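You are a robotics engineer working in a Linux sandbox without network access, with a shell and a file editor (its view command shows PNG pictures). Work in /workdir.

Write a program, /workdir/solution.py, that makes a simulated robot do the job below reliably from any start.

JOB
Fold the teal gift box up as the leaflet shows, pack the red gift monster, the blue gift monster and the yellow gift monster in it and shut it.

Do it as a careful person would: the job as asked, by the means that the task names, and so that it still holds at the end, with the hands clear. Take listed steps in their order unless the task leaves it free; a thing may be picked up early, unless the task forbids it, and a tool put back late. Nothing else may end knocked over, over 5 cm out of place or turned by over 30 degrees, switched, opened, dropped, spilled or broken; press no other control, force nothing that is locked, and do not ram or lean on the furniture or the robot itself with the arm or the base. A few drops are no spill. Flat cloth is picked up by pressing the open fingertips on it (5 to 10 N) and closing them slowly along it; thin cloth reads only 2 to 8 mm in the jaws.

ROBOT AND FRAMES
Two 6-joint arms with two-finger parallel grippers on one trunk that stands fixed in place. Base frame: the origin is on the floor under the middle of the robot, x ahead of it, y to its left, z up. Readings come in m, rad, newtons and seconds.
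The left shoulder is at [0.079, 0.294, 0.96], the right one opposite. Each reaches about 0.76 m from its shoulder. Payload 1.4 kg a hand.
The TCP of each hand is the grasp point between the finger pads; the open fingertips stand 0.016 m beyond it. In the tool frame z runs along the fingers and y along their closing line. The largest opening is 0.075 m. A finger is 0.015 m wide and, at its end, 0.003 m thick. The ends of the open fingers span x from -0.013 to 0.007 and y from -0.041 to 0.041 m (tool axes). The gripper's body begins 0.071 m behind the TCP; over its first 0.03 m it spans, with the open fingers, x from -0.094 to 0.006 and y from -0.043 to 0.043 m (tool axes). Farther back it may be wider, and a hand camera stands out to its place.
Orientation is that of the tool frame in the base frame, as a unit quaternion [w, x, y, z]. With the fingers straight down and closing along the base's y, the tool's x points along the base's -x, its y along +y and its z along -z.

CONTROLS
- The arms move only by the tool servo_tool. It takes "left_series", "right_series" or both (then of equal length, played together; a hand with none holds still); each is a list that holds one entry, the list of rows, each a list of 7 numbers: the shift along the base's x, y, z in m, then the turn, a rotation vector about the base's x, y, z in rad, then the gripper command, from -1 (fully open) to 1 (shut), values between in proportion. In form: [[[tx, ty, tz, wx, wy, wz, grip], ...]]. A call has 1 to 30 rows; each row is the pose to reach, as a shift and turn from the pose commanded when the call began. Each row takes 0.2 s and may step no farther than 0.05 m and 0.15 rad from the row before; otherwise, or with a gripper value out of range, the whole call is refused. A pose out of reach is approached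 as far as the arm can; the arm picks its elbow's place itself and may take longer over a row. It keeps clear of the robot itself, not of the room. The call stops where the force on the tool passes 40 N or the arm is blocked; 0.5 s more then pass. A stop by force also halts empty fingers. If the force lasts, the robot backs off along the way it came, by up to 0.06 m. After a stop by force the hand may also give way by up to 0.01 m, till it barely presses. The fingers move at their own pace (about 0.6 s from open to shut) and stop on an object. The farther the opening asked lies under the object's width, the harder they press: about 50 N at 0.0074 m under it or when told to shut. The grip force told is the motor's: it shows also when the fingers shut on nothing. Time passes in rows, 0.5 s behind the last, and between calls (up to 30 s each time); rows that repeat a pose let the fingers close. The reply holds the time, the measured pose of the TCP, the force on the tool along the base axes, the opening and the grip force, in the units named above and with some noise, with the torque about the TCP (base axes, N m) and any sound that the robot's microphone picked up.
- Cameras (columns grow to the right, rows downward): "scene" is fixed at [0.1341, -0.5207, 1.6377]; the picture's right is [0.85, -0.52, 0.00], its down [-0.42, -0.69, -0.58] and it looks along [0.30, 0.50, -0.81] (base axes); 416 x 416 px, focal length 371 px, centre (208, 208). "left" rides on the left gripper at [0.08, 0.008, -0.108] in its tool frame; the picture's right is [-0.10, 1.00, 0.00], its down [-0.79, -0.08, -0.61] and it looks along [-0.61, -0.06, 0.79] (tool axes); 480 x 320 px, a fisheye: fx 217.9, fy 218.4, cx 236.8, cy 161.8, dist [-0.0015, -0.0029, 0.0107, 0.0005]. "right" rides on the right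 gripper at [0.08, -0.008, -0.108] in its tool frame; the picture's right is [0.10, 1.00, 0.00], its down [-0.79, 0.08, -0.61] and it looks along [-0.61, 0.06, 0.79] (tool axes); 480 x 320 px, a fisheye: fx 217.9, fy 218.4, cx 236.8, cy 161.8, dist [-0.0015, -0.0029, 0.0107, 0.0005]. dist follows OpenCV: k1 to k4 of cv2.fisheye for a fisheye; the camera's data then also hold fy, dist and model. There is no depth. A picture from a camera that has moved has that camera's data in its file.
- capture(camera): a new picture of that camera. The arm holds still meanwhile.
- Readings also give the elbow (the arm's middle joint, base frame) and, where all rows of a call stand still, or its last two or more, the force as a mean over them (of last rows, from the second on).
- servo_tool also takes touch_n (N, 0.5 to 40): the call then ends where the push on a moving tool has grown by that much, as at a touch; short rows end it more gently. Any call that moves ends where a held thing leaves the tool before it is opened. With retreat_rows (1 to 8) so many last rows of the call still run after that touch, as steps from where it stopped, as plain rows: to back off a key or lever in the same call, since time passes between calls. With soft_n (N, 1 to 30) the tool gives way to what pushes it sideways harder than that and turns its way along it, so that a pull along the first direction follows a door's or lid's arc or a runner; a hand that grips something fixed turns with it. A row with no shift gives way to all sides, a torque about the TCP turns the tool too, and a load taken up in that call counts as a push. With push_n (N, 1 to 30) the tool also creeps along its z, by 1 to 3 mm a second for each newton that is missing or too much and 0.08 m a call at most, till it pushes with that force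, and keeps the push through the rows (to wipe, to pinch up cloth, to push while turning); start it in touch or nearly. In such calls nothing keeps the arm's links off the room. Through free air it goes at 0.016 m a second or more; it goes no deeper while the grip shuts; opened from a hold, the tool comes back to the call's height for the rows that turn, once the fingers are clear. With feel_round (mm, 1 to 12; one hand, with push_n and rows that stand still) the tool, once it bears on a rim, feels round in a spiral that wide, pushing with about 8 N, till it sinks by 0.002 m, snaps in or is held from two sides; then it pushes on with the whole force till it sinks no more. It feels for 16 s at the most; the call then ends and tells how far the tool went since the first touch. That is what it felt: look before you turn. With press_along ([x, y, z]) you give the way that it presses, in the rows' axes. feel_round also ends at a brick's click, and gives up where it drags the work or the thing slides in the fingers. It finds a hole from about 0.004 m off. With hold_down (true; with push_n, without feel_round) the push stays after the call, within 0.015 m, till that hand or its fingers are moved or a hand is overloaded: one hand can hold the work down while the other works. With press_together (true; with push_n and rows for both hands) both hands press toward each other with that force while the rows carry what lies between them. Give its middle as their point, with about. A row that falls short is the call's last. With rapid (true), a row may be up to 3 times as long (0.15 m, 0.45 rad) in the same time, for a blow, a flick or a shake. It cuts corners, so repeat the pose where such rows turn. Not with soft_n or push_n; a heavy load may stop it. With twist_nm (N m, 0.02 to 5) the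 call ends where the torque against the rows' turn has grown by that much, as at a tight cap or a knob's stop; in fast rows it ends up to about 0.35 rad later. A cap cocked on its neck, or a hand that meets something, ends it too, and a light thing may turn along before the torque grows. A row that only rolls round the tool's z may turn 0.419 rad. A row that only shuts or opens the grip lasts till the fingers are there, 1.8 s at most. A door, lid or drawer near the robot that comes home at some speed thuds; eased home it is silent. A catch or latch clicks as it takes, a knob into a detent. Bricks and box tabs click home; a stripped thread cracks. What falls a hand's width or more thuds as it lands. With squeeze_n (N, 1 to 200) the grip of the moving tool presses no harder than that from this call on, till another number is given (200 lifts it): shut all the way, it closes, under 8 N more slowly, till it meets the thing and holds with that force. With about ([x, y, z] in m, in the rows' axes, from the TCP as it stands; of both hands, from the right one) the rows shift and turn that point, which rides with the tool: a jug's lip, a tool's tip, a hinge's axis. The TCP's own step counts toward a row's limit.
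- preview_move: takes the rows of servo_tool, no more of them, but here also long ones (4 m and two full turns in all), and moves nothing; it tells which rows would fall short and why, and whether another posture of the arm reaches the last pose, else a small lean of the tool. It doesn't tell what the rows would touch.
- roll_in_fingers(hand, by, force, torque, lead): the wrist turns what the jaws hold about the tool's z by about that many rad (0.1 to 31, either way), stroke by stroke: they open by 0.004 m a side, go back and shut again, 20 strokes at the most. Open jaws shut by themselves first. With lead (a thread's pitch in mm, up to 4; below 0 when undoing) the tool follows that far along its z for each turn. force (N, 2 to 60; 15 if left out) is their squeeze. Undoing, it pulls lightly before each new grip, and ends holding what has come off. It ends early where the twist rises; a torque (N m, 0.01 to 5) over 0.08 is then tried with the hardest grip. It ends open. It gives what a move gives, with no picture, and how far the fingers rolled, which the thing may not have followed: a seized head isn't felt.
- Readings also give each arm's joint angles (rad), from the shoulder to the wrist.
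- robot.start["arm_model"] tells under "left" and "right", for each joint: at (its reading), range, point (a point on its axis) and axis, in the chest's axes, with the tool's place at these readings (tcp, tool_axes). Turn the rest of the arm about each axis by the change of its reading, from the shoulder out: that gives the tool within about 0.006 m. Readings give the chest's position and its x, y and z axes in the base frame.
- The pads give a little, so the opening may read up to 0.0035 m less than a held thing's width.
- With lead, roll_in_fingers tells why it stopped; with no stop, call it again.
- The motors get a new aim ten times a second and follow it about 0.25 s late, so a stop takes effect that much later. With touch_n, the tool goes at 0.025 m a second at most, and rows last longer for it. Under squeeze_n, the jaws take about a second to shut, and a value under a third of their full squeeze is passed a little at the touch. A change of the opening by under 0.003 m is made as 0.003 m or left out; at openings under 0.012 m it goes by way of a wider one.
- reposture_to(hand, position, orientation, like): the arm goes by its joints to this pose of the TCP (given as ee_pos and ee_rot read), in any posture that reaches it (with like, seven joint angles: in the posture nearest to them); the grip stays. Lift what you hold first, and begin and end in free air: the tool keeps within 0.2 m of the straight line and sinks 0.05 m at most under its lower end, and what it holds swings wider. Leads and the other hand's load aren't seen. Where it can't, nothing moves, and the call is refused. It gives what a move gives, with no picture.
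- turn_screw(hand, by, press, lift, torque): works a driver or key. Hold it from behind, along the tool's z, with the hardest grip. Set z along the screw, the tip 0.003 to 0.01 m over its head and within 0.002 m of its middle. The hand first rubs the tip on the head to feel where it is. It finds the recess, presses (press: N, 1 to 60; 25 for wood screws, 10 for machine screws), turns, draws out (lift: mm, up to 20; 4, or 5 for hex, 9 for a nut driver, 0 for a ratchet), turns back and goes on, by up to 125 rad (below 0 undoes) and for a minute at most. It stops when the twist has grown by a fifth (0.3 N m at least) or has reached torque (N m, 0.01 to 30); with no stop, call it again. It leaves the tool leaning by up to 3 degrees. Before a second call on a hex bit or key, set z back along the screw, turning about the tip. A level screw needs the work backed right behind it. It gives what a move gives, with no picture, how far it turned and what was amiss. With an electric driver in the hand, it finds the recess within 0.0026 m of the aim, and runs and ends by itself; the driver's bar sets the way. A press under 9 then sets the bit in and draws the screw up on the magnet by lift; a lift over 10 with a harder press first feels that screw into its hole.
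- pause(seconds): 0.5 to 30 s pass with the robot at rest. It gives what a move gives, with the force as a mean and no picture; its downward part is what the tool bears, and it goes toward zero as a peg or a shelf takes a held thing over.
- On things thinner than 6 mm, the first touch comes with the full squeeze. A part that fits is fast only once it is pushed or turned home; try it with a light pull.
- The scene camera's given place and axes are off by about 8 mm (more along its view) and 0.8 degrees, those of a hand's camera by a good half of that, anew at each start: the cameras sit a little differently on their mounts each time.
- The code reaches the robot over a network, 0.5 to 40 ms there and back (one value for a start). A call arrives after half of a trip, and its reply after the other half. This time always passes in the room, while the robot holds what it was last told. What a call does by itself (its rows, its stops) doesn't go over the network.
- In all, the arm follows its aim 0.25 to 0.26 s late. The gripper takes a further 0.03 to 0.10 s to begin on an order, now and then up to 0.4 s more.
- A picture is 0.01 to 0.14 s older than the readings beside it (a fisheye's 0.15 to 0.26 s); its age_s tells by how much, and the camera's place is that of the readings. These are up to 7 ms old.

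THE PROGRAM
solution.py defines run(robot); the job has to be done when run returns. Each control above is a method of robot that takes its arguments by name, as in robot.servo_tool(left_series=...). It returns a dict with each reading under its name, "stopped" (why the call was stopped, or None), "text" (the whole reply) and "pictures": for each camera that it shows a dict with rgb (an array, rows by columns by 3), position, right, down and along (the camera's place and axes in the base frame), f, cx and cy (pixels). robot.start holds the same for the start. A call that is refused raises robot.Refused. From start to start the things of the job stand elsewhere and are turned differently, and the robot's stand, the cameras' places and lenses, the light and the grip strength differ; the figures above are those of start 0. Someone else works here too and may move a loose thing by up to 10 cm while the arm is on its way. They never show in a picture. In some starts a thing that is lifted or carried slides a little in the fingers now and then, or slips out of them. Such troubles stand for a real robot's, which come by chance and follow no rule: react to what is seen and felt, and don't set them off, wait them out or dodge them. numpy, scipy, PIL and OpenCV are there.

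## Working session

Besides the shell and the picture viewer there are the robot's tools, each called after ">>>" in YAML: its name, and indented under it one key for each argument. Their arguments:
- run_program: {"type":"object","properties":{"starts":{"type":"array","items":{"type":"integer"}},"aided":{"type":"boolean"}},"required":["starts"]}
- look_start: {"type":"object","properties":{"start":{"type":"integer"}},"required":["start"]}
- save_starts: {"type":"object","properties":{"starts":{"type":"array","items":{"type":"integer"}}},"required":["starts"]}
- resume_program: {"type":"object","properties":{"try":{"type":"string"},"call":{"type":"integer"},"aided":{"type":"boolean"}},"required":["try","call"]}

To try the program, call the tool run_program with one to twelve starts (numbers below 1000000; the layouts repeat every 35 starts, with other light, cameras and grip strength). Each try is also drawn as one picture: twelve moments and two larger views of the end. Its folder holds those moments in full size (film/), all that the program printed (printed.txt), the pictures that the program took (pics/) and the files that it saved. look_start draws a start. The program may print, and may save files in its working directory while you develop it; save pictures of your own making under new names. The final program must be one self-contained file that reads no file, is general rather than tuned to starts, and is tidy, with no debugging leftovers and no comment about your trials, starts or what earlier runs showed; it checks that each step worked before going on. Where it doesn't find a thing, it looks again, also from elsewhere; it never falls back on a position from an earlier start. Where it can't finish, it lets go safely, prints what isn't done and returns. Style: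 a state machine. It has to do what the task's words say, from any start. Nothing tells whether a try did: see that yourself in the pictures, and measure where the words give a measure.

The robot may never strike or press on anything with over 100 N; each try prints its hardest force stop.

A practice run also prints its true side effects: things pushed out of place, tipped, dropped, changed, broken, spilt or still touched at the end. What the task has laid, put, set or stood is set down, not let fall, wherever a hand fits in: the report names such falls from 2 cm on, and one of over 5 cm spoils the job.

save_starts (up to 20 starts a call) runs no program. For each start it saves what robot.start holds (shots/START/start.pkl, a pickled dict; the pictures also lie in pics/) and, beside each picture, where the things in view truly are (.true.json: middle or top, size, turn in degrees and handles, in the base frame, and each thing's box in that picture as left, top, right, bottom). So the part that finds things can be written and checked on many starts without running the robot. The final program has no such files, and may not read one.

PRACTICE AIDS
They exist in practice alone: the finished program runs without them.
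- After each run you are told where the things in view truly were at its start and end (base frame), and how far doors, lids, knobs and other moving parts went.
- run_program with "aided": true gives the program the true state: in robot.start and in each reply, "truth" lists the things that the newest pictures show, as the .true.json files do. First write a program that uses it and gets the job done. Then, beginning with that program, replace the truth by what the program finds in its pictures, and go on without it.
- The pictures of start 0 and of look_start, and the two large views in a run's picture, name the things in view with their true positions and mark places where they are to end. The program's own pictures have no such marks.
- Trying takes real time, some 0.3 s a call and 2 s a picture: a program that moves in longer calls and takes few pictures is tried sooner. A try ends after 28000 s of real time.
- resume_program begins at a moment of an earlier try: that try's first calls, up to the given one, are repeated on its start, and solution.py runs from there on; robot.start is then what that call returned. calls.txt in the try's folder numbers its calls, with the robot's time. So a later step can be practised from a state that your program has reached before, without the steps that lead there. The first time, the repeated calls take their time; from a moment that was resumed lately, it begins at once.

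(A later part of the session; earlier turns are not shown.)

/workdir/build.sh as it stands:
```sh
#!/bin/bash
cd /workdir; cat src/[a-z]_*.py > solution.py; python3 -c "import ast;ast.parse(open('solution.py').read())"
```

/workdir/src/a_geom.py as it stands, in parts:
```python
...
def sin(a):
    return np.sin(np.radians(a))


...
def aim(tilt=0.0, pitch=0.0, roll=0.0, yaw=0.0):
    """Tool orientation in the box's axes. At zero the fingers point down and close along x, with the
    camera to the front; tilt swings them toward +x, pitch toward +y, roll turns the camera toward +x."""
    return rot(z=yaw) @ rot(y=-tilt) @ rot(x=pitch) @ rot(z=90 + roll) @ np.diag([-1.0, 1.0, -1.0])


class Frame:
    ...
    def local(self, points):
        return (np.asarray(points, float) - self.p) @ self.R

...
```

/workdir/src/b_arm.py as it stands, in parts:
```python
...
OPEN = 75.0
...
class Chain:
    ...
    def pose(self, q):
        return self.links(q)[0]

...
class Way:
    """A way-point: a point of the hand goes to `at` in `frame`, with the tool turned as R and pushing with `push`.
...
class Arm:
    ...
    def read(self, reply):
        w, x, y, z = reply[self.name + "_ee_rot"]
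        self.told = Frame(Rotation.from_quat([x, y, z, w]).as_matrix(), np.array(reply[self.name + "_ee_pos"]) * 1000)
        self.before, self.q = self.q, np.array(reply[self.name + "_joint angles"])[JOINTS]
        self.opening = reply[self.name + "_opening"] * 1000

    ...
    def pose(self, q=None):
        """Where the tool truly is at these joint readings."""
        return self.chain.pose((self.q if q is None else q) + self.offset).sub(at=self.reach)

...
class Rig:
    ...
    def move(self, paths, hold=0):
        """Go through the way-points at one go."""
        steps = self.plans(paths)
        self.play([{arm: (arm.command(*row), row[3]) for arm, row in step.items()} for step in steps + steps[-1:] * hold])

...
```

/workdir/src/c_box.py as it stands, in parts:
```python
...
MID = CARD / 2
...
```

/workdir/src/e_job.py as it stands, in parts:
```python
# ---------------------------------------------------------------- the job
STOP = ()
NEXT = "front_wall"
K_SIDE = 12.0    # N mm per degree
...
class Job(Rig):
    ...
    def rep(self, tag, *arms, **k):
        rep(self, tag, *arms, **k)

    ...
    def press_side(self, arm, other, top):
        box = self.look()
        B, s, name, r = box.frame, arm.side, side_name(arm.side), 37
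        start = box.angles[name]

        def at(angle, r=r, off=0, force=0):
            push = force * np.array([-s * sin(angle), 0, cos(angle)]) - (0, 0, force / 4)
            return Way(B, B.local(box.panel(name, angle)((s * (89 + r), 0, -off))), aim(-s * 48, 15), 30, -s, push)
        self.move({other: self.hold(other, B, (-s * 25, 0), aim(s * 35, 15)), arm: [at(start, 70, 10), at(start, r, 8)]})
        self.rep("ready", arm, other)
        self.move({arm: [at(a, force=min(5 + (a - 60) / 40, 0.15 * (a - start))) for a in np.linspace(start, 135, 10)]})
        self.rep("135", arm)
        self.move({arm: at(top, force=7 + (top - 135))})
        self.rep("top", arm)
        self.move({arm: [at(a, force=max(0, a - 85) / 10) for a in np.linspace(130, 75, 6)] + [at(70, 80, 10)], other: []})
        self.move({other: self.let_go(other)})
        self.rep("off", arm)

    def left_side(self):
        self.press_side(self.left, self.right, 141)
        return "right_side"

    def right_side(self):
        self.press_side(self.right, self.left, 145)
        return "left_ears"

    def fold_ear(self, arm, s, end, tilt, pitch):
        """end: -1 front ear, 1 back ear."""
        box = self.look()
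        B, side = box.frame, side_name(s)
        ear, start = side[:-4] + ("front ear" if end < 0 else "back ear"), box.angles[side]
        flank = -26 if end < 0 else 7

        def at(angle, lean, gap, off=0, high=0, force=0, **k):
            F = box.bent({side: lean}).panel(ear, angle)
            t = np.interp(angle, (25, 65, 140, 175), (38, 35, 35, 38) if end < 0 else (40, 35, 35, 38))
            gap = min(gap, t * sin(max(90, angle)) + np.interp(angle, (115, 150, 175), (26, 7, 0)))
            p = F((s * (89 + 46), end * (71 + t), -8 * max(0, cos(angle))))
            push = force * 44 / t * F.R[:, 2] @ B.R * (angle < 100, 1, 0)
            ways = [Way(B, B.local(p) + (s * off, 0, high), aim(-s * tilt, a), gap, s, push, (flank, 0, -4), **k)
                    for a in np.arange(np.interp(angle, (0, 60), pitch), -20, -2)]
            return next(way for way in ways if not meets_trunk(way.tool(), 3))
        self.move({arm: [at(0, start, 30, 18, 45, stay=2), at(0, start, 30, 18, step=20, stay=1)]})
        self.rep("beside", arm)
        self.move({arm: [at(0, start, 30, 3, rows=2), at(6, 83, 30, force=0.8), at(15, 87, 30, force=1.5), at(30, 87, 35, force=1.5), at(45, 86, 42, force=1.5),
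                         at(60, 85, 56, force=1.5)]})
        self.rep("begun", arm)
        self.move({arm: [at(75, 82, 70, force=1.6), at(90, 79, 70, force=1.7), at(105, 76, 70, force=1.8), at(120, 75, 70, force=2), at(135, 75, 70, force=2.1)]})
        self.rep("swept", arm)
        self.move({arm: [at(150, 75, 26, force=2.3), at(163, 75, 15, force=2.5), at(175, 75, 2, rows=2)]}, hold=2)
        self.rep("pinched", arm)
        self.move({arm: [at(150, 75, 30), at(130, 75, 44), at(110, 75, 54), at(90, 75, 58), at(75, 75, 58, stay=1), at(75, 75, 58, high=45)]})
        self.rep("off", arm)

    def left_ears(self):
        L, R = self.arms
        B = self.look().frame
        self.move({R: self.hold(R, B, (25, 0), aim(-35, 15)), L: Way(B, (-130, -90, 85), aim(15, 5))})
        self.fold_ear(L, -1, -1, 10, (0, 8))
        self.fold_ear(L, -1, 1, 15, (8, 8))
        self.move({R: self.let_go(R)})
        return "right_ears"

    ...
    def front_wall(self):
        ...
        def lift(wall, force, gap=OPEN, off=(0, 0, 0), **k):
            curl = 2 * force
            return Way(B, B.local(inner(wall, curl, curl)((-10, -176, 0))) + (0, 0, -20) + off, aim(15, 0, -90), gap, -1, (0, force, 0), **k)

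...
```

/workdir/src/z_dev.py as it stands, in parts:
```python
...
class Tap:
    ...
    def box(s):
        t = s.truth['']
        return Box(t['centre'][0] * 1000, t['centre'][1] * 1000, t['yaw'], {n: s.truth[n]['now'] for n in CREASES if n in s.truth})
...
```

```bash
cd /workdir && python3 - <<'E'
s=open('src/e_job.py').read()
s=s.replace('''        self.move({arm: at(top, force=7 + (top - 135))})
        self.rep("top", arm)
        self.move({arm: [at(a, force=max(0, a - 85) / 10) for a in np.linspace(130, 75, 6)] + [at(70, 80, 10)], other: []})
''','''        force = 7
        for _ in range(5):
            self.move({arm: at(top, force=force, rows=2)})
            x, _, z = B.local(arm.pose()((0, -s * arm.opening / 2, 16)))
            angle = np.degrees(np.arctan2(z - MID - 2.5, s * x - 89)) % 360
            self.rep(f"top {angle:.0f}", arm)
            if angle > top - 2:
                break
            force += min(4, 0.8 + 0.2 * (top - angle))
        self.move({arm: [at(a, force=max(0, a - 90) / 12) for a in np.linspace(145, 82, 7)] + [at(78, 80, 10)], other: []})
''')
s=s.replace("def at(angle, r=r, off=0, force=0):","def at(angle, r=r, off=0, force=0, **k):").replace("aim(-s * 48, 15), 30, -s, push)","aim(-s * 48, 15), 30, -s, push, **k)")
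s=s.replace("self.right, 141)","self.right, 160)").replace("self.left, 145)","self.left, 160)")
a=s.index("        self.move({arm: [at(0, start, 30, 3, rows=2)"); b=s.index('        self.rep("off", arm)\n\n    def left_ears')
s=s[:a]+'''        self.move({arm: [at(0, start, 30, 3, rows=2), at(6, 89, 30, force=0.8), at(15, 90, 30, force=1.5), at(30, 88, 35, force=1.5), at(45, 86, 42, force=1.5),
                         at(60, 85, 56, force=1.5)]})
        self.rep("begun", arm)
        self.move({arm: [at(75, 84, 70, force=1.6), at(90, 83, 70, force=1.7), at(105, 83, 70, force=1.8), at(120, 83, 70, force=2), at(135, 83, 70, force=2.1)]})
        self.rep("swept", arm)
        self.move({arm: [at(150, 83, 26, force=2.3), at(163, 83, 15, force=2.5), at(175, 83, 2, rows=2)]}, hold=2)
        self.rep("pinched", arm)
        self.move({arm: [at(150, 85, 30), at(130, 85, 44), at(110, 85, 54), at(90, 85, 58), at(75, 85, 58, stay=1), at(75, 85, 58, high=45)]})
'''+s[b:]
s=s.replace('NEXT = "front_wall"','NEXT = None').replace('STOP = ()','STOP = ("tip_forward",)')
open('src/e_job.py','w').write(s)
E
sh build.sh
```

```text
(no output)
```

>>> resume_program:
  try: "021_start13"
  call: 20
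  aided: true

```text
start 13: the program ran to its end; ended at 108 s after 31 calls; force stops 0; side effects: gift pack is still touched; gift pack right side is still touched; picture: runs/037_start13/film.png
truly, at the start (base frame, m): teal gift box middle [0.441, 0.059, 0.741], turned -70.0 degrees; gift monster middle [0.573, -0.158, 0.76], turned -166.0 degrees; teal gift box inside top [0.442, 0.059, 0.743], turned -70.0 degrees; gift monster middle [0.593, -0.237, 0.759], turned -166.0 degrees; gift monster middle [0.613, -0.314, 0.76], turned -166.0 degrees; teal gift box inner wall middle [0.296, 0.005, 0.741], turned to -0.0 degrees (shut 90.0, open 0.0); teal gift box wall top middle [0.322, 0.015, 0.741], turned to -0.0 degrees (shut 90.0, open 0.0); teal gift box left front ear middle [0.308, 0.131, 0.741], turned to -0.0 degrees (shut 90.0, open 0.0); teal gift box front wall middle [0.348, 0.025, 0.741], turned to -0.0 degrees (shut 90.0, open 0.0); teal gift box right front ear middle [0.386, -0.082, 0.741], turned to -0.0 degrees (shut 90.0, open 0.0); teal gift box left side middle [0.401, 0.165, 0.741], turned to 0.0 degrees (shut 90.0, open 0.0); teal gift box right side middle [0.48, -0.048, 0.741], turned to 0.0 degrees (shut 90.0, open 0.0); gift tray middle [0.593, -0.236, 0.745], turned -166.0 degrees; teal gift box left back ear middle [0.494, 0.199, 0.741], turned to 0.0 degrees (shut 90.0, open 0.0); teal gift box back wall middle [0.533, 0.093, 0.741], turned to -0.0 degrees (shut 90.0, open 0.0); teal gift box right back ear middle [0.572, -0.014, 0.741], turned to 0.0 degrees (shut 90.0, open 0.0)
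truly, at the end (base frame, m): teal gift box middle [0.409, 0.148, 0.742], turned -81.0 degrees; gift monster middle [0.573, -0.158, 0.76], turned -166.0 degrees; teal gift box inside top [0.411, 0.149, 0.743], turned -81.0 degrees; gift monster middle [0.593, -0.237, 0.759], turned -166.0 degrees; gift monster middle [0.613, -0.314, 0.76], turned -166.0 degrees; teal gift box right front ear middle [0.33, 0.029, 0.764], turned to -24.9 degrees (shut 90.0, open 0.0); teal gift box left side middle [0.395, 0.238, 0.766], turned to 85.0 degrees (shut 90.0, open 0.0); teal gift box right side middle [0.424, 0.056, 0.766], turned to 80.2 degrees (shut 90.0, open 0.0); teal gift box front wall middle [0.311, 0.133, 0.742], turned to 0.1 degrees (shut 90.0, open 0.0); teal gift box back wall middle [0.507, 0.164, 0.742], turned to -0.1 degrees (shut 90.0, open 0.0); teal gift box left front ear middle [0.297, 0.237, 0.765], turned to -28.6 degrees (shut 90.0, open 0.0); teal gift box wall top middle [0.284, 0.129, 0.742], turned to -0.0 degrees (shut 90.0, open 0.0); teal gift box left back ear middle [0.486, 0.266, 0.765], turned to -28.3 degrees (shut 90.0, open 0.0); teal gift box inner wall middle [0.257, 0.124, 0.742], turned to -0.0 degrees (shut 90.0, open 0.0); teal gift box right back ear middle [0.519, 0.057, 0.763], turned to -32.3 degrees (shut 90.0, open 0.0); teal gift box lid middle [0.599, 0.179, 0.742], turned to 0.0 degrees (shut 90.0, open 0.0)
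truly, parts that move: teal gift box inner wall turns from 90 (shut) to 0 (open) degrees: -0 at the start, -0 to -0 on the way, -0 at the end; teal gift box wall top turns from 90 (shut) to 0 (open) degrees: -0 at the start, -0 to -0 on the way, -0 at the end; teal gift box left front ear turns from 90 (shut) to 0 (open) degrees: -0 at the start, -76.7 to 0.1 on the way, -28.6 at the end; teal gift box front wall turns from 90 (shut) to 0 (open) degrees: -0 at the start, -0 to 1 on the way, 0.1 at the end; teal gift box right front ear turns from 90 (shut) to 0 (open) degrees: -0 at the start, -52 to 0.2 on the way, -24.9 at the end; teal gift box left side turns from 90 (shut) to 0 (open) degrees: 0 at the start, -3.1 to 160.6 on the way, 85 at the end; teal gift box right side turns from 90 (shut) to 0 (open) degrees: 0 at the start, 0 to 153.9 on the way, 80.2 at the end; teal gift box left back ear turns from 90 (shut) to 0 (open) degrees: 0 at the start, -76.7 to 0.1 on the way, -28.3 at the end
```

```bash
cd /workdir && cat runs/$(ls runs | tail -1)/out.txt
```

```text
resume (0.0, '/workdir/runs/021_start13/ck_20_44.90.pkl')
drift [np.float64(0.0), np.float64(0.0)]
== left_side after call 20 t=44.9
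 21 ready: L tip(-113 -5 27) err(-3 -4 -6) F(0 0 1) g29.4 R tip(26 -5 1) err(0 -4 -2) F(-0 0 -12) g0.0 | box [407 152 741] -82 t0 LS=46 RS=47
 22 135: L tip(-62 -8 34) err(-8 -8 -5) F(10 2 -8) g29.4 | box [407 152 741] -82 t0 LS=138 LFE=-5 LBE=-5 RS=47
 23 top 143: L tip(-60 -7 28) err(-16 -7 2) F(16 5 -17) g29.0 | box [407 152 741] -82 t0 LS=146 LFE=-22 LBE=-22 RS=47
 24 top 158: L tip(-58 -9 23) err(-13 -7 -3) F(14 3 -19) g29.0 | box [408 151 741] -82 t0 LS=157 LFE=-62 LBE=-62 RS=47
 25 top 164: L tip(-57 -9 21) err(-12 -8 -5) F(13 2 -19) g28.7 | box [408 151 741] -82 t0 LS=161 LFE=-77 LBE=-77 RS=47
 27 off: L tip(-106 2 88) err(0 3 -1) F(-1 -0 1) g29.4 | box [408 152 741] -82 t0 LS=86 LFE=-37 LBE=-37 RS=47
== right_side after call 27 t=57.7
 28 ready: R tip(107 -1 26) err(-0 1 -7) F(1 -0 1) g30.4 L tip(-31 -2 1) err(-2 -3 -1) F(0 0 -12) g0.0 | box [408 148 741] -81 t0 LS=86 LFE=-37 LBE=-37 RS=42
 29 135: R tip(60 -3 32) err(10 -2 -8) F(-9 1 -9) g30.4 | box [408 148 741] -81 t0 LS=86 LFE=-37 LBE=-37 RS=138 RFE=-5 RBE=-5
 30 top 143: R tip(58 -2 28) err(17 -2 1) F(-11 3 -14) g30.4 | box [408 148 741] -81 t0 LS=86 LFE=-37 LBE=-37 RS=144 RFE=-18 RBE=-18
 31 top 151: R tip(56 -4 25) err(15 -3 -1) F(-12 3 -18) g29.7 | box [408 148 741] -81 t0 LS=86 LFE=-37 LBE=-37 RS=148 RFE=-30 RBE=-30
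 32 top 160: R tip(56 -4 22) err(15 -4 -4) F(-12 2 -20) g29.7 | box [408 148 741] -81 t0 LS=86 LFE=-37 LBE=-37 RS=154 RFE=-52 RBE=-52
 34 off: R tip(103 -2 91) err(0 -1 2) F(0 -0 0) g30.4 | box [408 148 741] -81 t0 LS=86 LFE=-37 LBE=-37 RS=84 RFE=-33 RBE=-33
== left_ears after call 34 t=70.8
 36 beside: L tip(-132 -137 23) err(-1 -2 -1) F(-0 0 1) g30.4 | box [409 149 741] -81 t0 LS=86 LFE=-37 LBE=-37 RS=84 RFE=-33 RBE=-33
 37 begun: L tip(-93 -131 20) err(-4 -13 -2) F(1 3 -0) g56.8 | box [409 149 741] -81 t0 LS=85 LFE=-26 LBE=-37 RS=84 RFE=-33 RBE=-33
 38 swept: L tip(-79 -56 26) err(5 13 2) F(-1 -0 3) g39.6 | box [409 149 741] -81 t0 LS=86 LFE=-28 LBE=-37 RS=84 RFE=-33 RBE=-33
 39 pinched: L tip(-95 -58 22) err(-8 -2 -2) F(1 -0 2) g3.0 | box [409 149 741] -81 t0 LS=83 LFE=-29 LBE=-37 RS=84 RFE=-33 RBE=-33
 40 off: L tip(-84 -101 68) err(1 5 1) F(0 -1 -1) g58.4 | box [409 149 741] -81 t0 LS=84 LFE=-28 LBE=-37 RS=84 RFE=-33 RBE=-33
 41 beside: L tip(-129 120 19) err(2 -1 -5) F(-0 0 -0) g30.4 | box [409 149 741] -81 t0 LS=84 LFE=-28? LBE=-37 RS=84 RFE=-33 RBE=-33
 42 begun: L tip(-88 89 21) err(-0 -14 -3) F(1 0 -1) g56.4 | box [409 149 741] -81 t0 LS=85 LFE=-28? LBE=-28 RS=84 RFE=-33 RBE=-33
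 43 swept: L tip(-86 40 21) err(-2 -16 -6) F(1 0 -2) g39.6 | box [409 149 741] -81 t0 LS=85 LFE=-28 LBE=-28 RS=84 RFE=-33 RBE=-33
 44 pinched: L tip(-97 37 21) err(-10 -5 -8) F(2 0 3) g2.6 | box [409 149 742] -81 t0 LS=79 LFE=-29 LBE=-27 RS=84 RFE=-33 RBE=-33
 45 off: L tip(-82 99 72) err(2 6 3) F(-0 -0 0) g58.1 | box [409 149 741] -81 t0 LS=85 LFE=-29? LBE=-28 RS=84 RFE=-33 RBE=-33
== right_ears after call 46 t=95.8
 48 beside: R tip(135 -138 20) err(3 -2 -3) F(-0 0 -1) g30.0 | box [409 149 741] -81 t0 LS=85 LFE=-29 LBE=-28 RS=84 RFE=-33 RBE=-33
 49 begun: R tip(92 -126 20) err(4 -9 -1) F(-2 3 -3) g56.4 | box [409 149 741] -81 t0 LS=85 LFE=-29 LBE=-28 RS=82 RFE=-27 RBE=-33
 50 swept: R tip(79 -60 24) err(-5 9 1) F(1 -0 3) g39.9 | box [409 149 741] -81 t0 LS=85 LFE=-29 LBE=-28 RS=82 RFE=-25 RBE=-33
   ODD 51 stopped in row 6 (right hand): the held thing left the tool; the commanded pose is now the measured one {}
    raise Halt(f"the move was cut short ({trouble})")
<run_path>.Halt: the move was cut short (stopped in row 6 (right hand): the held thing left the tool; the commanded pose is now the measured one)

51 box [409 148 742] -81 t0 LS=85 LFE=-29 LBE=-28 RS=80 RFE=-25 RBE=-32
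```

```bash
cd /workdir && python3 - <<'E'
s=open('src/e_job.py').read()
s=s.replace('''        self.move({arm: [at(0, start, 30, 18, 45, stay=2), at(0, start, 30, 18, step=20, stay=1)]})''','''        out = 14 - 58 * sin(box.angles[ear])
        self.move({arm: [at(0, start, 30, out, 45, stay=2), at(0, start, 30, out, step=20, stay=1)]})''')
s=s.replace("at(0, start, 30, 3, rows=2), at(6, 89, 30, force=0.8), at(15, 90, 30, force=1.5)","at(0, 89, 30, force=0.9, step=12), at(15, 90, 30, force=1.3)")
s=s.replace("L: Way(B, (-130, -90, 85), aim(15, 5))","L: Way(B, (-150, -90, 85), aim(15, 5))")
open('src/e_job.py','w').write(s)
E
sh build.sh
```

```text
(no output)
```

>>> resume_program:
  try: "037_start13"
  call: 34
  aided: true

```text
start 13: the program ran to its end; ended at 109 s after 17 calls; force stops 0; side effects: gift pack is still touched; gift pack right side is still touched; picture: runs/038_start13/film.png
truly, at the start (base frame, m): teal gift box middle [0.441, 0.059, 0.741], turned -70.0 degrees; gift monster middle [0.573, -0.158, 0.76], turned -166.0 degrees; teal gift box inside top [0.442, 0.059, 0.743], turned -70.0 degrees; gift monster middle [0.593, -0.237, 0.759], turned -166.0 degrees; gift monster middle [0.613, -0.314, 0.76], turned -166.0 degrees; teal gift box inner wall middle [0.296, 0.005, 0.741], turned to -0.0 degrees (shut 90.0, open 0.0); teal gift box wall top middle [0.322, 0.015, 0.741], turned to -0.0 degrees (shut 90.0, open 0.0); teal gift box left front ear middle [0.308, 0.131, 0.741], turned to -0.0 degrees (shut 90.0, open 0.0); teal gift box front wall middle [0.348, 0.025, 0.741], turned to -0.0 degrees (shut 90.0, open 0.0); teal gift box right front ear middle [0.386, -0.082, 0.741], turned to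 -0.0 degrees (shut 90.0, open 0.0); teal gift box left side middle [0.401, 0.165, 0.741], turned to 0.0 degrees (shut 90.0, open 0.0); teal gift box right side middle [0.48, -0.048, 0.741], turned to 0.0 degrees (shut 90.0, open 0.0); gift tray middle [0.593, -0.236, 0.745], turned -166.0 degrees; teal gift box left back ear middle [0.494, 0.199, 0.741], turned to 0.0 degrees (shut 90.0, open 0.0); teal gift box back wall middle [0.533, 0.093, 0.741], turned to -0.0 degrees (shut 90.0, open 0.0); teal gift box right back ear middle [0.572, -0.014, 0.741], turned to 0.0 degrees (shut 90.0, open 0.0)
truly, at the end (base frame, m): teal gift box middle [0.41, 0.147, 0.742], turned -81.0 degrees; gift monster middle [0.573, -0.158, 0.76], turned -166.0 degrees; teal gift box inside top [0.411, 0.147, 0.743], turned -81.0 degrees; gift monster middle [0.593, -0.237, 0.759], turned -166.0 degrees; gift monster middle [0.613, -0.314, 0.76], turned -166.0 degrees; teal gift box right front ear middle [0.328, 0.031, 0.764], turned to -18.6 degrees (shut 90.0, open 0.0); teal gift box right side middle [0.424, 0.055, 0.766], turned to 80.2 degrees (shut 90.0, open 0.0); teal gift box left side middle [0.395, 0.24, 0.766], turned to 77.3 degrees (shut 90.0, open 0.0); teal gift box left back ear middle [0.468, 0.224, 0.771], turned to 91.6 degrees (shut 90.0, open 0.0); teal gift box front wall middle [0.312, 0.132, 0.742], turned to 0.1 degrees (shut 90.0, open 0.0); teal gift box back wall middle [0.507, 0.162, 0.742], turned to -0.0 degrees (shut 90.0, open 0.0); teal gift box left front ear middle [0.298, 0.239, 0.762], turned to -28.6 degrees (shut 90.0, open 0.0); teal gift box wall top middle [0.285, 0.127, 0.742], turned to -0.0 degrees (shut 90.0, open 0.0); teal gift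 box inner wall middle [0.257, 0.123, 0.742], turned to -0.0 degrees (shut 90.0, open 0.0); teal gift box right back ear middle [0.519, 0.055, 0.763], turned to -31.9 degrees (shut 90.0, open 0.0); teal gift box lid middle [0.6, 0.176, 0.742], turned to 0.0 degrees (shut 90.0, open 0.0)
truly, parts that move: teal gift box inner wall turns from 90 (shut) to 0 (open) degrees: -0 at the start, -0 to -0 on the way, -0 at the end; teal gift box wall top turns from 90 (shut) to 0 (open) degrees: -0 at the start, -0 to -0 on the way, -0 at the end; teal gift box left front ear turns from 90 (shut) to 0 (open) degrees: -0 at the start, -76.7 to 0.1 on the way, -28.6 at the end; teal gift box front wall turns from 90 (shut) to 0 (open) degrees: -0 at the start, -0 to 0.5 on the way, 0.1 at the end; teal gift box right front ear turns from 90 (shut) to 0 (open) degrees: -0 at the start, -52 to 0.2 on the way, -18.6 at the end; teal gift box left side turns from 90 (shut) to 0 (open) degrees: 0 at the start, 0 to 160.6 on the way, 77.3 at the end; teal gift box right side turns from 90 (shut) to 0 (open) degrees: 0 at the start, 0 to 153.9 on the way, 80.2 at the end; teal gift box left back ear turns from 90 (shut) to 0 (open) degrees: 0 at the start, -76.7 to 172.1 on the way, 91.6 at the end
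```

```bash
cd /workdir && cat runs/$(ls runs | tail -1)/out.txt
```

```text
resume (0.0, '/workdir/runs/037_start13/ck_34_70.80.pkl')
drift [np.float64(0.0), np.float64(0.0)]
== left_ears after call 34 t=70.8
 36 beside: L tip(-163 -137 22) err(-1 -2 -2) F(-0 0 2) g30.4 | box [409 149 741] -81 t0 LS=86 LFE=-37 LBE=-37 RS=84 RFE=-33 RBE=-33
 37 begun: L tip(-94 -130 21) err(-5 -13 -2) F(1 3 -2) g56.8 | box [409 149 741] -81 t0 LS=86 LFE=-28 LBE=-37 RS=84 RFE=-33 RBE=-33
 38 swept: L tip(-79 -56 26) err(5 13 2) F(-1 -0 2) g39.6 | box [409 149 741] -81 t0 LS=86 LFE=-28 LBE=-37 RS=84 RFE=-33 RBE=-33
 39 pinched: L tip(-95 -57 22) err(-7 -1 -2) F(1 -1 2) g2.6 | box [409 149 741] -81 t0 LS=83 LFE=-29 LBE=-37 RS=84 RFE=-33 RBE=-33
 40 off: L tip(-83 -101 68) err(1 5 1) F(0 -1 -1) g58.4 | box [409 149 741] -81 t0 LS=84 LFE=-28 LBE=-37 RS=84 RFE=-33 RBE=-33
 41 beside: L tip(-160 118 21) err(1 -2 -4) F(-0 0 1) g30.4 | box [409 149 741] -81 t0 LS=84 LFE=-28 LBE=-37 RS=84 RFE=-33 RBE=-33
 42 begun: L tip(-85 97 25) err(3 -6 0) F(0 -1 -1) g56.1 | box [409 149 741] -81 t0 LS=84 LFE=-28? LBE=68 RS=84 RFE=-33 RBE=-33
 43 swept: L tip(-85 45 22) err(-2 -12 -5) F(0 -0 -1) g39.3 | box [409 149 741] -81 t0 LS=79 LFE=-28 LBE=139 RS=84 RFE=-33 RBE=-33
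 44 pinched: L tip(-95 44 21) err(-8 1 -8) F(1 -1 4) g6.6 | box [409 149 741] -81 t0 LS=78 LFE=-29 LBE=172 RS=84 RFE=-33 RBE=-33
 45 off: L tip(-84 97 70) err(-1 3 1) F(-0 -1 1) g58.4 | box [409 149 741] -81 t0 LS=77 LFE=-29? LBE=92 RS=84 RFE=-33 RBE=-33
== right_ears after call 46 t=96.9
 48 beside: R tip(163 -139 20) err(4 -3 -4) F(0 -0 1) g30.4 | box [410 147 741] -81 t0 LS=77 LFE=-29 LBE=92 RS=84 RFE=-33 RBE=-33
 49 begun: R tip(83 -111 21) err(-4 5 -0) F(1 0 2) g56.4 | box [410 147 741] -81 t0 LS=77 LFE=-29 LBE=92 RS=82 RFE=-18 RBE=-33
 50 swept: R tip(80 -60 23) err(-3 10 -1) F(1 -0 3) g40.3 | box [410 147 741] -81 t0 LS=77 LFE=-29 LBE=92 RS=82 RFE=-18 RBE=-33
   ODD 51 stopped in row 6 (right hand): the held thing left the tool; the commanded pose is now the measured one {}
    raise Halt(f"the move was cut short ({trouble})")
<run_path>.Halt: the move was cut short (stopped in row 6 (right hand): the held thing left the tool; the commanded pose is now the measured one)

51 box [410 147 742] -81 t0 LS=77 LFE=-29 LBE=92 RS=80 RFE=-19 RBE=-32
```

```bash
cd /workdir && python3 - <<'E'
s=open('src/e_job.py').read()
s=s.replace('''        self.move({arm: [at(0, start, 30, out, 45, stay=2), at(0, start, 30, out, step=20, stay=1)]})''','''        self.move({arm: [at(0, start, 30, out, 45, near=18, stay=2), at(0, start, 30, out, near=18, step=20, stay=1)]})''')
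s=s.replace("def at(angle, lean, gap, off=0, high=0, force=0, **k):","def at(angle, lean, gap, off=0, high=0, force=0, near=0, **k):")
s=s.replace("B.local(p) + (s * off, 0, high)","B.local(p) + (s * off, -end * near, high)")
s=s.replace("at(0, 89, 30, force=0.9, step=12)","at(0, start, 30, 20, force=0.4, near=11, step=12), at(0, 89, 30, force=0.9, near=5, step=12)")
s=s.replace("at(163, 83, 15, force=2.5), at(175, 83, 2, rows=2)]}, hold=2)","at(163, 85, 15, force=2.5), at(175, 88, 2, rows=2), at(175, 97, 2)]}, hold=1)")
s=s.replace("[at(150, 85, 30), at(130, 85, 44), at(110, 85, 54), at(90, 85, 58), at(75, 85, 58, stay=1), at(75, 85, 58, high=45)]","[at(150, 88, 34), at(130, 86, 48), at(110, 86, 58), at(90, 86, 62), at(75, 86, 62, stay=1), at(75, 86, 62, high=45)]")
s=s.replace("np.interp(angle, (115, 150, 175), (26, 7, 0)))","np.interp(angle, (115, 150, 175), (26, 7, 0)) + 8 * (force == 0 and gap > 10))")
open('src/e_job.py','w').write(s)
E
sh build.sh
```

```text
(no output)
```

>>> resume_program:
  try: "037_start13"
  call: 34
  aided: true

```text
start 13: the program ran to its end; ended at 125 s after 24 calls; force stops 0; side effects: none; picture: runs/039_start13/film.png
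truly, at the start (base frame, m): teal gift box middle [0.441, 0.059, 0.741], turned -70.0 degrees; gift monster middle [0.573, -0.158, 0.76], turned -166.0 degrees; teal gift box inside top [0.442, 0.059, 0.743], turned -70.0 degrees; gift monster middle [0.593, -0.237, 0.759], turned -166.0 degrees; gift monster middle [0.613, -0.314, 0.76], turned -166.0 degrees; teal gift box inner wall middle [0.296, 0.005, 0.741], turned to -0.0 degrees (shut 90.0, open 0.0); teal gift box wall top middle [0.322, 0.015, 0.741], turned to -0.0 degrees (shut 90.0, open 0.0); teal gift box left front ear middle [0.308, 0.131, 0.741], turned to -0.0 degrees (shut 90.0, open 0.0); teal gift box front wall middle [0.348, 0.025, 0.741], turned to -0.0 degrees (shut 90.0, open 0.0); teal gift box right front ear middle [0.386, -0.082, 0.741], turned to -0.0 degrees (shut 90.0, open 0.0); teal gift box left side middle [0.401, 0.165, 0.741], turned to 0.0 degrees (shut 90.0, open 0.0); teal gift box right side middle [0.48, -0.048, 0.741], turned to 0.0 degrees (shut 90.0, open 0.0); gift tray middle [0.593, -0.236, 0.745], turned -166.0 degrees; teal gift box left back ear middle [0.494, 0.199, 0.741], turned to 0.0 degrees (shut 90.0, open 0.0); teal gift box back wall middle [0.533, 0.093, 0.741], turned to -0.0 degrees (shut 90.0, open 0.0); teal gift box right back ear middle [0.572, -0.014, 0.741], turned to 0.0 degrees (shut 90.0, open 0.0)
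truly, at the end (base frame, m): teal gift box middle [0.411, 0.147, 0.741], turned -81.0 degrees; gift monster middle [0.573, -0.158, 0.76], turned -166.0 degrees; teal gift box inside top [0.412, 0.147, 0.743], turned -81.0 degrees; gift monster middle [0.593, -0.237, 0.759], turned -166.0 degrees; gift monster middle [0.613, -0.314, 0.76], turned -166.0 degrees; teal gift box left side middle [0.396, 0.24, 0.766], turned to 77.9 degrees (shut 90.0, open 0.0); teal gift box left front ear middle [0.332, 0.201, 0.772], turned to 92.3 degrees (shut 90.0, open 0.0); teal gift box left back ear middle [0.469, 0.224, 0.771], turned to 91.5 degrees (shut 90.0, open 0.0); teal gift box right front ear middle [0.353, 0.065, 0.776], turned to 91.7 degrees (shut 90.0, open 0.0); teal gift box front wall middle [0.313, 0.131, 0.742], turned to 0.5 degrees (shut 90.0, open 0.0); teal gift box back wall middle [0.508, 0.162, 0.742], turned to 0.0 degrees (shut 90.0, open 0.0); teal gift box right back ear middle [0.497, 0.086, 0.775], turned to 78.7 degrees (shut 90.0, open 0.0); teal gift box right side middle [0.426, 0.049, 0.764], turned to 66.4 degrees (shut 90.0, open 0.0); teal gift box wall top middle [0.285, 0.127, 0.742], turned to -0.0 degrees (shut 90.0, open 0.0); teal gift box inner wall middle [0.258, 0.123, 0.742], turned to -0.0 degrees (shut 90.0, open 0.0); teal gift box lid middle [0.6, 0.177, 0.742], turned to -0.0 degrees (shut 90.0, open 0.0)
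truly, parts that move: teal gift box inner wall turns from 90 (shut) to 0 (open) degrees: -0 at the start, -0 to -0 on the way, -0 at the end; teal gift box wall top turns from 90 (shut) to 0 (open) degrees: -0 at the start, -0 to -0 on the way, -0 at the end; teal gift box left front ear turns from 90 (shut) to 0 (open) degrees: -0 at the start, -37.2 to 172 on the way, 92.3 at the end; teal gift box front wall turns from 90 (shut) to 0 (open) degrees: -0 at the start, -0 to 0.5 on the way, 0.5 at the end; teal gift box right front ear turns from 90 (shut) to 0 (open) degrees: -0 at the start, -33.2 to 172 on the way, 91.7 at the end; teal gift box left side turns from 90 (shut) to 0 (open) degrees: 0 at the start, 0 to 95.8 on the way, 77.9 at the end; teal gift box right side turns from 90 (shut) to 0 (open) degrees: 0 at the start, 0 to 92.2 on the way, 66.4 at the end; teal gift box left back ear turns from 90 (shut) to 0 (open) degrees: 0 at the start, -37.3 to 172 on the way, 91.5 at the end
```

```bash
cd /workdir && cat runs/$(ls runs | tail -1)/out.txt
```

```text
resume (0.0, '/workdir/runs/037_start13/ck_34_70.80.pkl')
drift [np.float64(0.0), np.float64(0.0)]
== left_ears after call 34 t=70.8
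 36 beside: L tip(-164 -121 23) err(-2 -4 -1) F(0 0 -0) g30.0 | box [408 148 741] -81 t0 LS=86 LFE=-37 LBE=-37 RS=84 RFE=-33 RBE=-33
 37 begun: L tip(-83 -115 26) err(6 3 3) F(-0 2 -2) g56.1 | box [408 148 741] -81 t0 LS=89 LFE=54 LBE=-37 RS=84 RFE=-33 RBE=-33
 38 swept: L tip(-74 -78 29) err(9 -6 5) F(-1 3 -3) g39.9 | box [409 149 741] -81 t0 LS=92 LFE=102 LBE=-37 RS=84 RFE=-33 RBE=-33
 39 pinched: L tip(-85 -82 32) err(-9 -22 9) F(4 3 -12) g4.3 | box [410 148 741] -81 t0 LS=96 LFE=172 LBE=-37 RS=84 RFE=-33 RBE=-33
 40 off: L tip(-86 -101 65) err(-0 7 -1) F(-0 -1 0) g62.0 | box [410 148 741] -81 t0 LS=87 LFE=92 LBE=-37 RS=84 RFE=-33 RBE=-33
 41 beside: L tip(-158 99 19) err(2 -4 -6) F(-1 -0 2) g30.0 | box [410 148 741] -81 t0 LS=87 LFE=92 LBE=-37 RS=84 RFE=-33 RBE=-33
 42 begun: L tip(-85 97 25) err(2 -6 0) F(1 -1 -2) g56.1 | box [410 148 741] -81 t0 LS=84 LFE=92 LBE=67 RS=84 RFE=-33 RBE=-33
 43 swept: L tip(-85 46 24) err(-2 -11 -3) F(1 -0 -3) g40.3 | box [410 148 741] -81 t0 LS=79 LFE=92 LBE=138 RS=84 RFE=-33 RBE=-33
 44 pinched: L tip(-94 44 20) err(-18 1 -8) F(4 -0 -3) g6.6 | box [410 148 741] -81 t0 LS=78 LFE=92 LBE=172 RS=84 RFE=-33 RBE=-33
 45 off: L tip(-82 96 71) err(3 2 3) F(-1 -1 2) g62.0 | box [410 148 741] -81 t0 LS=78 LFE=92 LBE=92 RS=84 RFE=-33 RBE=-33
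== right_ears after call 46 t=97.3
 48 beside: R tip(160 -121 20) err(1 -4 -4) F(0 0 2) g30.0 | box [410 147 741] -81 t0 LS=78 LFE=92 LBE=92 RS=84 RFE=-33 RBE=-33
 49 begun: R tip(83 -118 21) err(-4 -2 -0) F(-0 2 -1) g56.1 | box [410 147 741] -81 t0 LS=78 LFE=92 LBE=92 RS=90 RFE=47 RBE=-33
 50 swept: R tip(74 -64 28) err(-9 6 5) F(1 1 1) g40.3 | box [410 147 741] -81 t0 LS=78 LFE=92 LBE=92 RS=92 RFE=121 RBE=-33
 51 pinched: R tip(90 -61 32) err(15 -5 8) F(-4 1 -5) g5.3 | box [410 147 741] -81 t0 LS=78 LFE=92 LBE=92 RS=81 RFE=172 RBE=-33
 52 off: R tip(81 -100 69) err(-4 6 4) F(0 -1 -1) g62.0 | box [410 147 741] -81 t0 LS=78 LFE=92 LBE=92 RS=85 RFE=92 RBE=-33
 53 beside: R tip(157 106 21) err(-0 -4 -8) F(1 -1 2) g30.4 | box [410 147 741] -81 t0 LS=78 LFE=92 LBE=92 RS=85 RFE=92 RBE=-33
 54 begun: R tip(79 107 32) err(-6 -3 4) F(-1 0 -2) g56.1 | box [410 147 741] -81 t0 LS=78 LFE=92 LBE=92 RS=86 RFE=92 RBE=61
 55 swept: R tip(81 60 32) err(-1 -4 1) F(-1 1 -3) g40.3 | box [410 147 741] -81 t0 LS=78 LFE=92 LBE=92 RS=87 RFE=92 RBE=139
 56 pinched: R tip(94 53 26) err(18 4 -8) F(-3 -0 0) g5.9 | box [411 147 741] -81 t0 LS=78 LFE=92 LBE=92 RS=71 RFE=92 RBE=172
 57 off: R tip(77 102 79) err(-6 3 8) F(1 -0 -0) g61.7 | box [411 147 741] -81 t0 LS=78 LFE=92 LBE=92 RS=66 RFE=92 RBE=79
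== END tip_forward after call 58 t=124.7 box [411 147 741] -81 t0 LS=78 LFE=92 LBE=92 RS=66 RFE=92 RBE=79
```

```bash
cd /workdir && python3 - <<'E'
s=open('src/e_job.py').read()
s=s.replace(" + 8 * (force == 0 and gap > 10))",")")
a=s.index("        self.move({arm: [at(0, start, 30, 3") if "self.move({arm: [at(0, start, 30, 3" in s else s.index("        self.move({arm: [at(0, start, 30, 20, force=0.4")
b=s.index('        self.rep("off", arm)\n\n    def left_ears')
s=s[:a]+'''        lean = 75 if end < 0 else 83
        self.move({arm: [at(0, start, 30, 20, force=0.4, near=11, step=12), at(0, 89, 30, force=0.9, near=5, step=12), at(15, 89, 30, force=1.3),
                         at(30, 87, 35, force=1.4), at(45, 85, 42, force=1.4), at(60, lean + 4, 56, force=1.4)]})
        self.rep("begun", arm)
        self.move({arm: [at(a, lean, 70, force=1 + a / 140) for a in (75, 90, 105, 120, 135)]})
        self.rep("swept", arm)
        shut = at(175, 88 - tilt, 2, rows=2)
        self.move({arm: [at(150, lean, 26, force=2.2), at(163, 88 - tilt, 15, force=2.4), shut]}, hold=2)
        self.rep("pinched", arm)

        def outside(x, gap, high=0, **k):
            return Way(B, (s * x, B.local(shut.at)[1], 48 + high), B.R.T @ shut.R, gap, -s, point=(flank, 0, -4), **k)
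        self.move({arm: [outside(93, 20), outside(91, OPEN, rows=4, stay=1), outside(100, OPEN, 10), outside(105, OPEN, 50)]})
'''+s[b:]
open('src/e_job.py','w').write(s)
E
sh build.sh
```

```text
(no output)
```

>>> resume_program:
  try: "037_start13"
  call: 34
  aided: true

```text
start 13: the program ran to its end; ended at 124 s after 24 calls; force stops 0; side effects: none; picture: runs/040_start13/film.png
truly, at the start (base frame, m): teal gift box middle [0.441, 0.059, 0.741], turned -70.0 degrees; gift monster middle [0.573, -0.158, 0.76], turned -166.0 degrees; teal gift box inside top [0.442, 0.059, 0.743], turned -70.0 degrees; gift monster middle [0.593, -0.237, 0.759], turned -166.0 degrees; gift monster middle [0.613, -0.314, 0.76], turned -166.0 degrees; teal gift box inner wall middle [0.296, 0.005, 0.741], turned to -0.0 degrees (shut 90.0, open 0.0); teal gift box wall top middle [0.322, 0.015, 0.741], turned to -0.0 degrees (shut 90.0, open 0.0); teal gift box left front ear middle [0.308, 0.131, 0.741], turned to -0.0 degrees (shut 90.0, open 0.0); teal gift box front wall middle [0.348, 0.025, 0.741], turned to -0.0 degrees (shut 90.0, open 0.0); teal gift box right front ear middle [0.386, -0.082, 0.741], turned to -0.0 degrees (shut 90.0, open 0.0); teal gift box left side middle [0.401, 0.165, 0.741], turned to 0.0 degrees (shut 90.0, open 0.0); teal gift box right side middle [0.48, -0.048, 0.741], turned to 0.0 degrees (shut 90.0, open 0.0); gift tray middle [0.593, -0.236, 0.745], turned -166.0 degrees; teal gift box left back ear middle [0.494, 0.199, 0.741], turned to 0.0 degrees (shut 90.0, open 0.0); teal gift box back wall middle [0.533, 0.093, 0.741], turned to -0.0 degrees (shut 90.0, open 0.0); teal gift box right back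 ear middle [0.572, -0.014, 0.741], turned to 0.0 degrees (shut 90.0, open 0.0)
truly, at the end (base frame, m): teal gift box middle [0.409, 0.149, 0.741], turned -81.0 degrees; gift monster middle [0.573, -0.158, 0.76], turned -166.0 degrees; teal gift box inside top [0.41, 0.149, 0.743], turned -81.0 degrees; gift monster middle [0.593, -0.237, 0.759], turned -166.0 degrees; gift monster middle [0.613, -0.314, 0.76], turned -166.0 degrees; teal gift box left side middle [0.395, 0.238, 0.766], turned to 87.0 degrees (shut 90.0, open 0.0); teal gift box left back ear middle [0.468, 0.222, 0.767], turned to 91.5 degrees (shut 90.0, open 0.0); teal gift box left front ear middle [0.33, 0.199, 0.768], turned to 91.7 degrees (shut 90.0, open 0.0); teal gift box right back ear middle [0.487, 0.097, 0.768], turned to 91.9 degrees (shut 90.0, open 0.0); teal gift box right front ear middle [0.35, 0.077, 0.768], turned to 93.3 degrees (shut 90.0, open 0.0); teal gift box back wall middle [0.506, 0.164, 0.742], turned to 0.0 degrees (shut 90.0, open 0.0); teal gift box right side middle [0.423, 0.059, 0.766], turned to 85.0 degrees (shut 90.0, open 0.0); teal gift box front wall middle [0.311, 0.134, 0.742], turned to 0.2 degrees (shut 90.0, open 0.0); teal gift box wall top middle [0.283, 0.129, 0.742], turned to -0.0 degrees (shut 90.0, open 0.0); teal gift box inner wall middle [0.256, 0.125, 0.742], turned to -0.0 degrees (shut 90.0, open 0.0); teal gift box lid middle [0.599, 0.178, 0.742], turned to -0.0 degrees (shut 90.0, open 0.0)
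truly, parts that move: teal gift box inner wall turns from 90 (shut) to 0 (open) degrees: -0 at the start, -0 to -0 on the way, -0 at the end; teal gift box wall top turns from 90 (shut) to 0 (open) degrees: -0 at the start, -0 to -0 on the way, -0 at the end; teal gift box left front ear turns from 90 (shut) to 0 (open) degrees: -0 at the start, -37.2 to 172 on the way, 91.7 at the end; teal gift box front wall turns from 90 (shut) to 0 (open) degrees: -0 at the start, -0 to 0.2 on the way, 0.2 at the end; teal gift box right front ear turns from 90 (shut) to 0 (open) degrees: -0 at the start, -33.2 to 172 on the way, 93.3 at the end; teal gift box left side turns from 90 (shut) to 0 (open) degrees: 0 at the start, 0 to 89.3 on the way, 87 at the end; teal gift box right side turns from 90 (shut) to 0 (open) degrees: 0 at the start, 0 to 87.5 on the way, 85 at the end; teal gift box left back ear turns from 90 (shut) to 0 (open) degrees: 0 at the start, -37.3 to 172.1 on the way, 91.5 at the end
```

```bash
cd /workdir && cat runs/$(ls runs | tail -1)/out.txt
```

```text
resume (0.0, '/workdir/runs/037_start13/ck_34_70.80.pkl')
drift [np.float64(0.0), np.float64(0.0)]
== left_ears after call 34 t=70.8
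 36 beside: L tip(-164 -121 23) err(-2 -4 -1) F(0 0 0) g30.0 | box [409 149 741] -81 t0 LS=86 LFE=-37 LBE=-37 RS=84 RFE=-33 RBE=-33
 37 begun: L tip(-86 -118 26) err(8 -0 1) F(-2 2 3) g56.1 | box [409 149 741] -81 t0 LS=89 LFE=50 LBE=-37 RS=84 RFE=-33 RBE=-33
 38 swept: L tip(-82 -63 28) err(9 6 2) F(-2 1 1) g39.9 | box [409 149 741] -81 t0 LS=89 LFE=129 LBE=-37 RS=84 RFE=-33 RBE=-33
 39 pinched: L tip(-95 -61 30) err(-4 -4 6) F(2 1 -6) g5.3 | box [409 149 741] -81 t0 LS=82 LFE=172 LBE=-37 RS=84 RFE=-33 RBE=-33
 40 off: L tip(-60 -53 82) err(4 3 0) F(-1 -1 2) g74.9 | box [409 149 741] -81 t0 LS=87 LFE=92 LBE=-37 RS=84 RFE=-33 RBE=-33
 41 beside: L tip(-160 99 20) err(-0 -3 -5) F(-0 -0 1) g29.7 | box [409 149 741] -81 t0 LS=87 LFE=92 LBE=-37 RS=84 RFE=-33 RBE=-33
 42 begun: L tip(-85 98 23) err(1 -5 -1) F(1 -1 -2) g56.4 | box [409 149 741] -81 t0 LS=86 LFE=92 LBE=66 RS=84 RFE=-33 RBE=-33
 43 swept: L tip(-85 47 23) err(-2 -9 -3) F(1 -0 -2) g39.6 | box [409 149 741] -81 t0 LS=78 LFE=92 LBE=137 RS=84 RFE=-33 RBE=-33
 44 pinched: L tip(-97 46 21) err(-3 3 -7) F(-0 -1 3) g6.3 | box [409 149 741] -81 t0 LS=76 LFE=92 LBE=172 RS=84 RFE=-33 RBE=-33
 45 off: L tip(-60 48 91) err(4 5 2) F(-1 -0 1) g74.9 | box [409 149 741] -81 t0 LS=87 LFE=92 LBE=92 RS=84 RFE=-33 RBE=-33
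== right_ears after call 46 t=96.9
 48 beside: R tip(162 -119 21) err(3 -1 -2) F(-0 0 -1) g30.0 | box [409 149 741] -81 t0 LS=87 LFE=92 LBE=92 RS=84 RFE=-33 RBE=-33
 49 begun: R tip(87 -118 25) err(-5 -2 1) F(1 2 2) g55.8 | box [409 149 741] -81 t0 LS=87 LFE=92 LBE=92 RS=88 RFE=45 RBE=-33
 50 swept: R tip(78 -60 30) err(-12 9 4) F(2 1 0) g40.3 | box [409 149 741] -81 t0 LS=87 LFE=92 LBE=92 RS=87 RFE=128 RBE=-33
 51 pinched: R tip(93 -60 31) err(1 -3 7) F(-1 1 -2) g5.3 | box [409 149 742] -81 t0 LS=87 LFE=92 LBE=92 RS=80 RFE=172 RBE=-33
 52 off: R tip(61 -53 85) err(-3 3 2) F(1 -1 2) g74.9 | box [409 149 741] -81 t0 LS=87 LFE=92 LBE=92 RS=85 RFE=93 RBE=-33
 53 beside: R tip(160 105 20) err(3 -4 -9) F(1 -1 2) g30.0 | box [409 149 741] -81 t0 LS=87 LFE=92 LBE=92 RS=85 RFE=93 RBE=-33
 54 begun: R tip(78 107 30) err(-6 -3 3) F(-0 -1 -1) g55.8 | box [409 149 741] -81 t0 LS=87 LFE=92 LBE=92 RS=86 RFE=93 RBE=62
 55 swept: R tip(80 61 33) err(-3 -3 2) F(-0 -0 -2) g40.3 | box [409 149 741] -81 t0 LS=87 LFE=92 LBE=92 RS=87 RFE=93 RBE=136
 56 pinched: R tip(101 53 31) err(1 2 -3) F(1 -2 2) g6.3 | box [409 149 741] -81 t0 LS=87 LFE=92 LBE=92 RS=67 RFE=93 RBE=172
 57 off: R tip(61 54 108) err(-4 4 7) F(0 0 -1) g74.9 | box [409 149 741] -81 t0 LS=87 LFE=92 LBE=92 RS=85 RFE=93 RBE=92
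== END tip_forward after call 58 t=123.9 box [409 149 741] -81 t0 LS=87 LFE=92 LBE=92 RS=85 RFE=93 RBE=92
```

```bash
cd /workdir && sed -i 's/^STOP = .*/STOP = ()/' src/e_job.py && python3 - <<'E'
s=open('src/e_job.py').read()
s=s.replace("+ (0, 0, -20) + off, aim(15, 0, -90), gap, -1","+ (0, 0, -np.interp(wall, (20, 30), (14, 20))) + off, aim(15, 0, -90), gap, -1")
open('src/e_job.py','w').write(s)
E
sh build.sh
```

```text
(no output)
```

>>> resume_program:
  try: "040_start13"
  call: 58
  aided: true

```text
start 13: the program ran to its end; ended at 133 s after 2 calls; force stops 0; side effects: gift pack left side is still touched; picture: runs/041_start13/film.png
truly, at the start (base frame, m): teal gift box middle [0.441, 0.059, 0.741], turned -70.0 degrees; gift monster middle [0.573, -0.158, 0.76], turned -166.0 degrees; teal gift box inside top [0.442, 0.059, 0.743], turned -70.0 degrees; gift monster middle [0.593, -0.237, 0.759], turned -166.0 degrees; gift monster middle [0.613, -0.314, 0.76], turned -166.0 degrees; teal gift box inner wall middle [0.296, 0.005, 0.741], turned to -0.0 degrees (shut 90.0, open 0.0); teal gift box wall top middle [0.322, 0.015, 0.741], turned to -0.0 degrees (shut 90.0, open 0.0); teal gift box left front ear middle [0.308, 0.131, 0.741], turned to -0.0 degrees (shut 90.0, open 0.0); teal gift box front wall middle [0.348, 0.025, 0.741], turned to -0.0 degrees (shut 90.0, open 0.0); teal gift box right front ear middle [0.386, -0.082, 0.741], turned to -0.0 degrees (shut 90.0, open 0.0); teal gift box left side middle [0.401, 0.165, 0.741], turned to 0.0 degrees (shut 90.0, open 0.0); teal gift box right side middle [0.48, -0.048, 0.741], turned to 0.0 degrees (shut 90.0, open 0.0); gift tray middle [0.593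, -0.236, 0.745], turned -166.0 degrees; teal gift box left back ear middle [0.494, 0.199, 0.741], turned to 0.0 degrees (shut 90.0, open 0.0); teal gift box back wall middle [0.533, 0.093, 0.741], turned to -0.0 degrees (shut 90.0, open 0.0); teal gift box right back ear middle [0.572, -0.014, 0.741], turned to 0.0 degrees (shut 90.0, open 0.0)
truly, at the end (base frame, m): teal gift box middle [0.374, 0.143, 0.797], turned -81.0 degrees; gift monster middle [0.573, -0.158, 0.76], turned -166.0 degrees; teal gift box inside top [0.374, 0.143, 0.8], turned -81.0 degrees; gift monster middle [0.593, -0.237, 0.759], turned -166.0 degrees; gift monster middle [0.613, -0.314, 0.76], turned -166.0 degrees; teal gift box left side middle [0.342, 0.23, 0.813], turned to 86.6 degrees (shut 90.0, open 0.0); teal gift box left front ear middle [0.299, 0.194, 0.761], turned to 90.6 degrees (shut 90.0, open 0.0); teal gift box left back ear middle [0.39, 0.209, 0.867], turned to 91.5 degrees (shut 90.0, open 0.0); teal gift box right side middle [0.369, 0.05, 0.814], turned to 84.9 degrees (shut 90.0, open 0.0); teal gift box front wall middle [0.301, 0.132, 0.741], turned to 49.0 degrees (shut 90.0, open 0.0); teal gift box right back ear middle [0.409, 0.084, 0.868], turned to 91.8 degrees (shut 90.0, open 0.0); teal gift box wall top middle [0.274, 0.128, 0.741], turned to -0.0 degrees (shut 90.0, open 0.0); teal gift box back wall middle [0.438, 0.153, 0.871], turned to -1.2 degrees (shut 90.0, open 0.0); teal gift box inner wall middle [0.247, 0.124, 0.741], turned to -0.0 degrees (shut 90.0, open 0.0); teal gift box right front ear middle [0.318, 0.072, 0.763], turned to 92.2 degrees (shut 90.0, open 0.0); teal gift box right lid wing middle [0.518, 0.061, 0.943], turned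 to 1.3 degrees (shut 90.0, open 0.0)
truly, parts that move: teal gift box inner wall turns from 90 (shut) to 0 (open) degrees: -0 at the start, -0 to -0 on the way, -0 at the end; teal gift box wall top turns from 90 (shut) to 0 (open) degrees: -0 at the start, -0 to -0 on the way, -0 at the end; teal gift box left front ear turns from 90 (shut) to 0 (open) degrees: -0 at the start, -37.2 to 172 on the way, 90.6 at the end; teal gift box front wall turns from 90 (shut) to 0 (open) degrees: -0 at the start, -0 to 49 on the way, 49 at the end; teal gift box right front ear turns from 90 (shut) to 0 (open) degrees: -0 at the start, -33.2 to 172 on the way, 92.2 at the end; teal gift box left side turns from 90 (shut) to 0 (open) degrees: 0 at the start, 0 to 89.3 on the way, 86.6 at the end; teal gift box right side turns from 90 (shut) to 0 (open) degrees: 0 at the start, 0 to 87.5 on the way, 84.9 at the end; teal gift box left back ear turns from 90 (shut) to 0 (open) degrees: 0 at the start, -37.3 to 172.1 on the way, 91.5 at the end
```

```bash
cd /workdir && cat runs/$(ls runs | tail -1)/out.txt
```

```text
resume (0.0, '/workdir/runs/040_start13/ck_58_123.90.pkl')
drift [np.float64(0.0), np.float64(0.0)]
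== tip_forward after call 58 t=123.9
 59 grip: L tip(-93 -19 12) err(-2 -4 -3) F(0 0 -0) g2.0 | box [409 148 741] -81 t0 LS=87 LFE=92 LBE=92 RS=85 RFE=93 RBE=92
   ODD 60 None {'left hand out of reach, approached as far as the arm can': "row 20 (row 20: the arm would meet the robot's body; short by 0.004 m and 0.052 rad)"}
^^^^^^
  File "solution.py", line 294, in send
    raise Halt(f"the move was cut short ({trouble})")
<run_path>.Halt: the move was cut short (left hand out of reach, approached as far as the arm can)

60 box [374 143 797] -81 t49 FW=49 LS=87 LFE=91 LBE=92 RS=85 RFE=92 RBE=92
```

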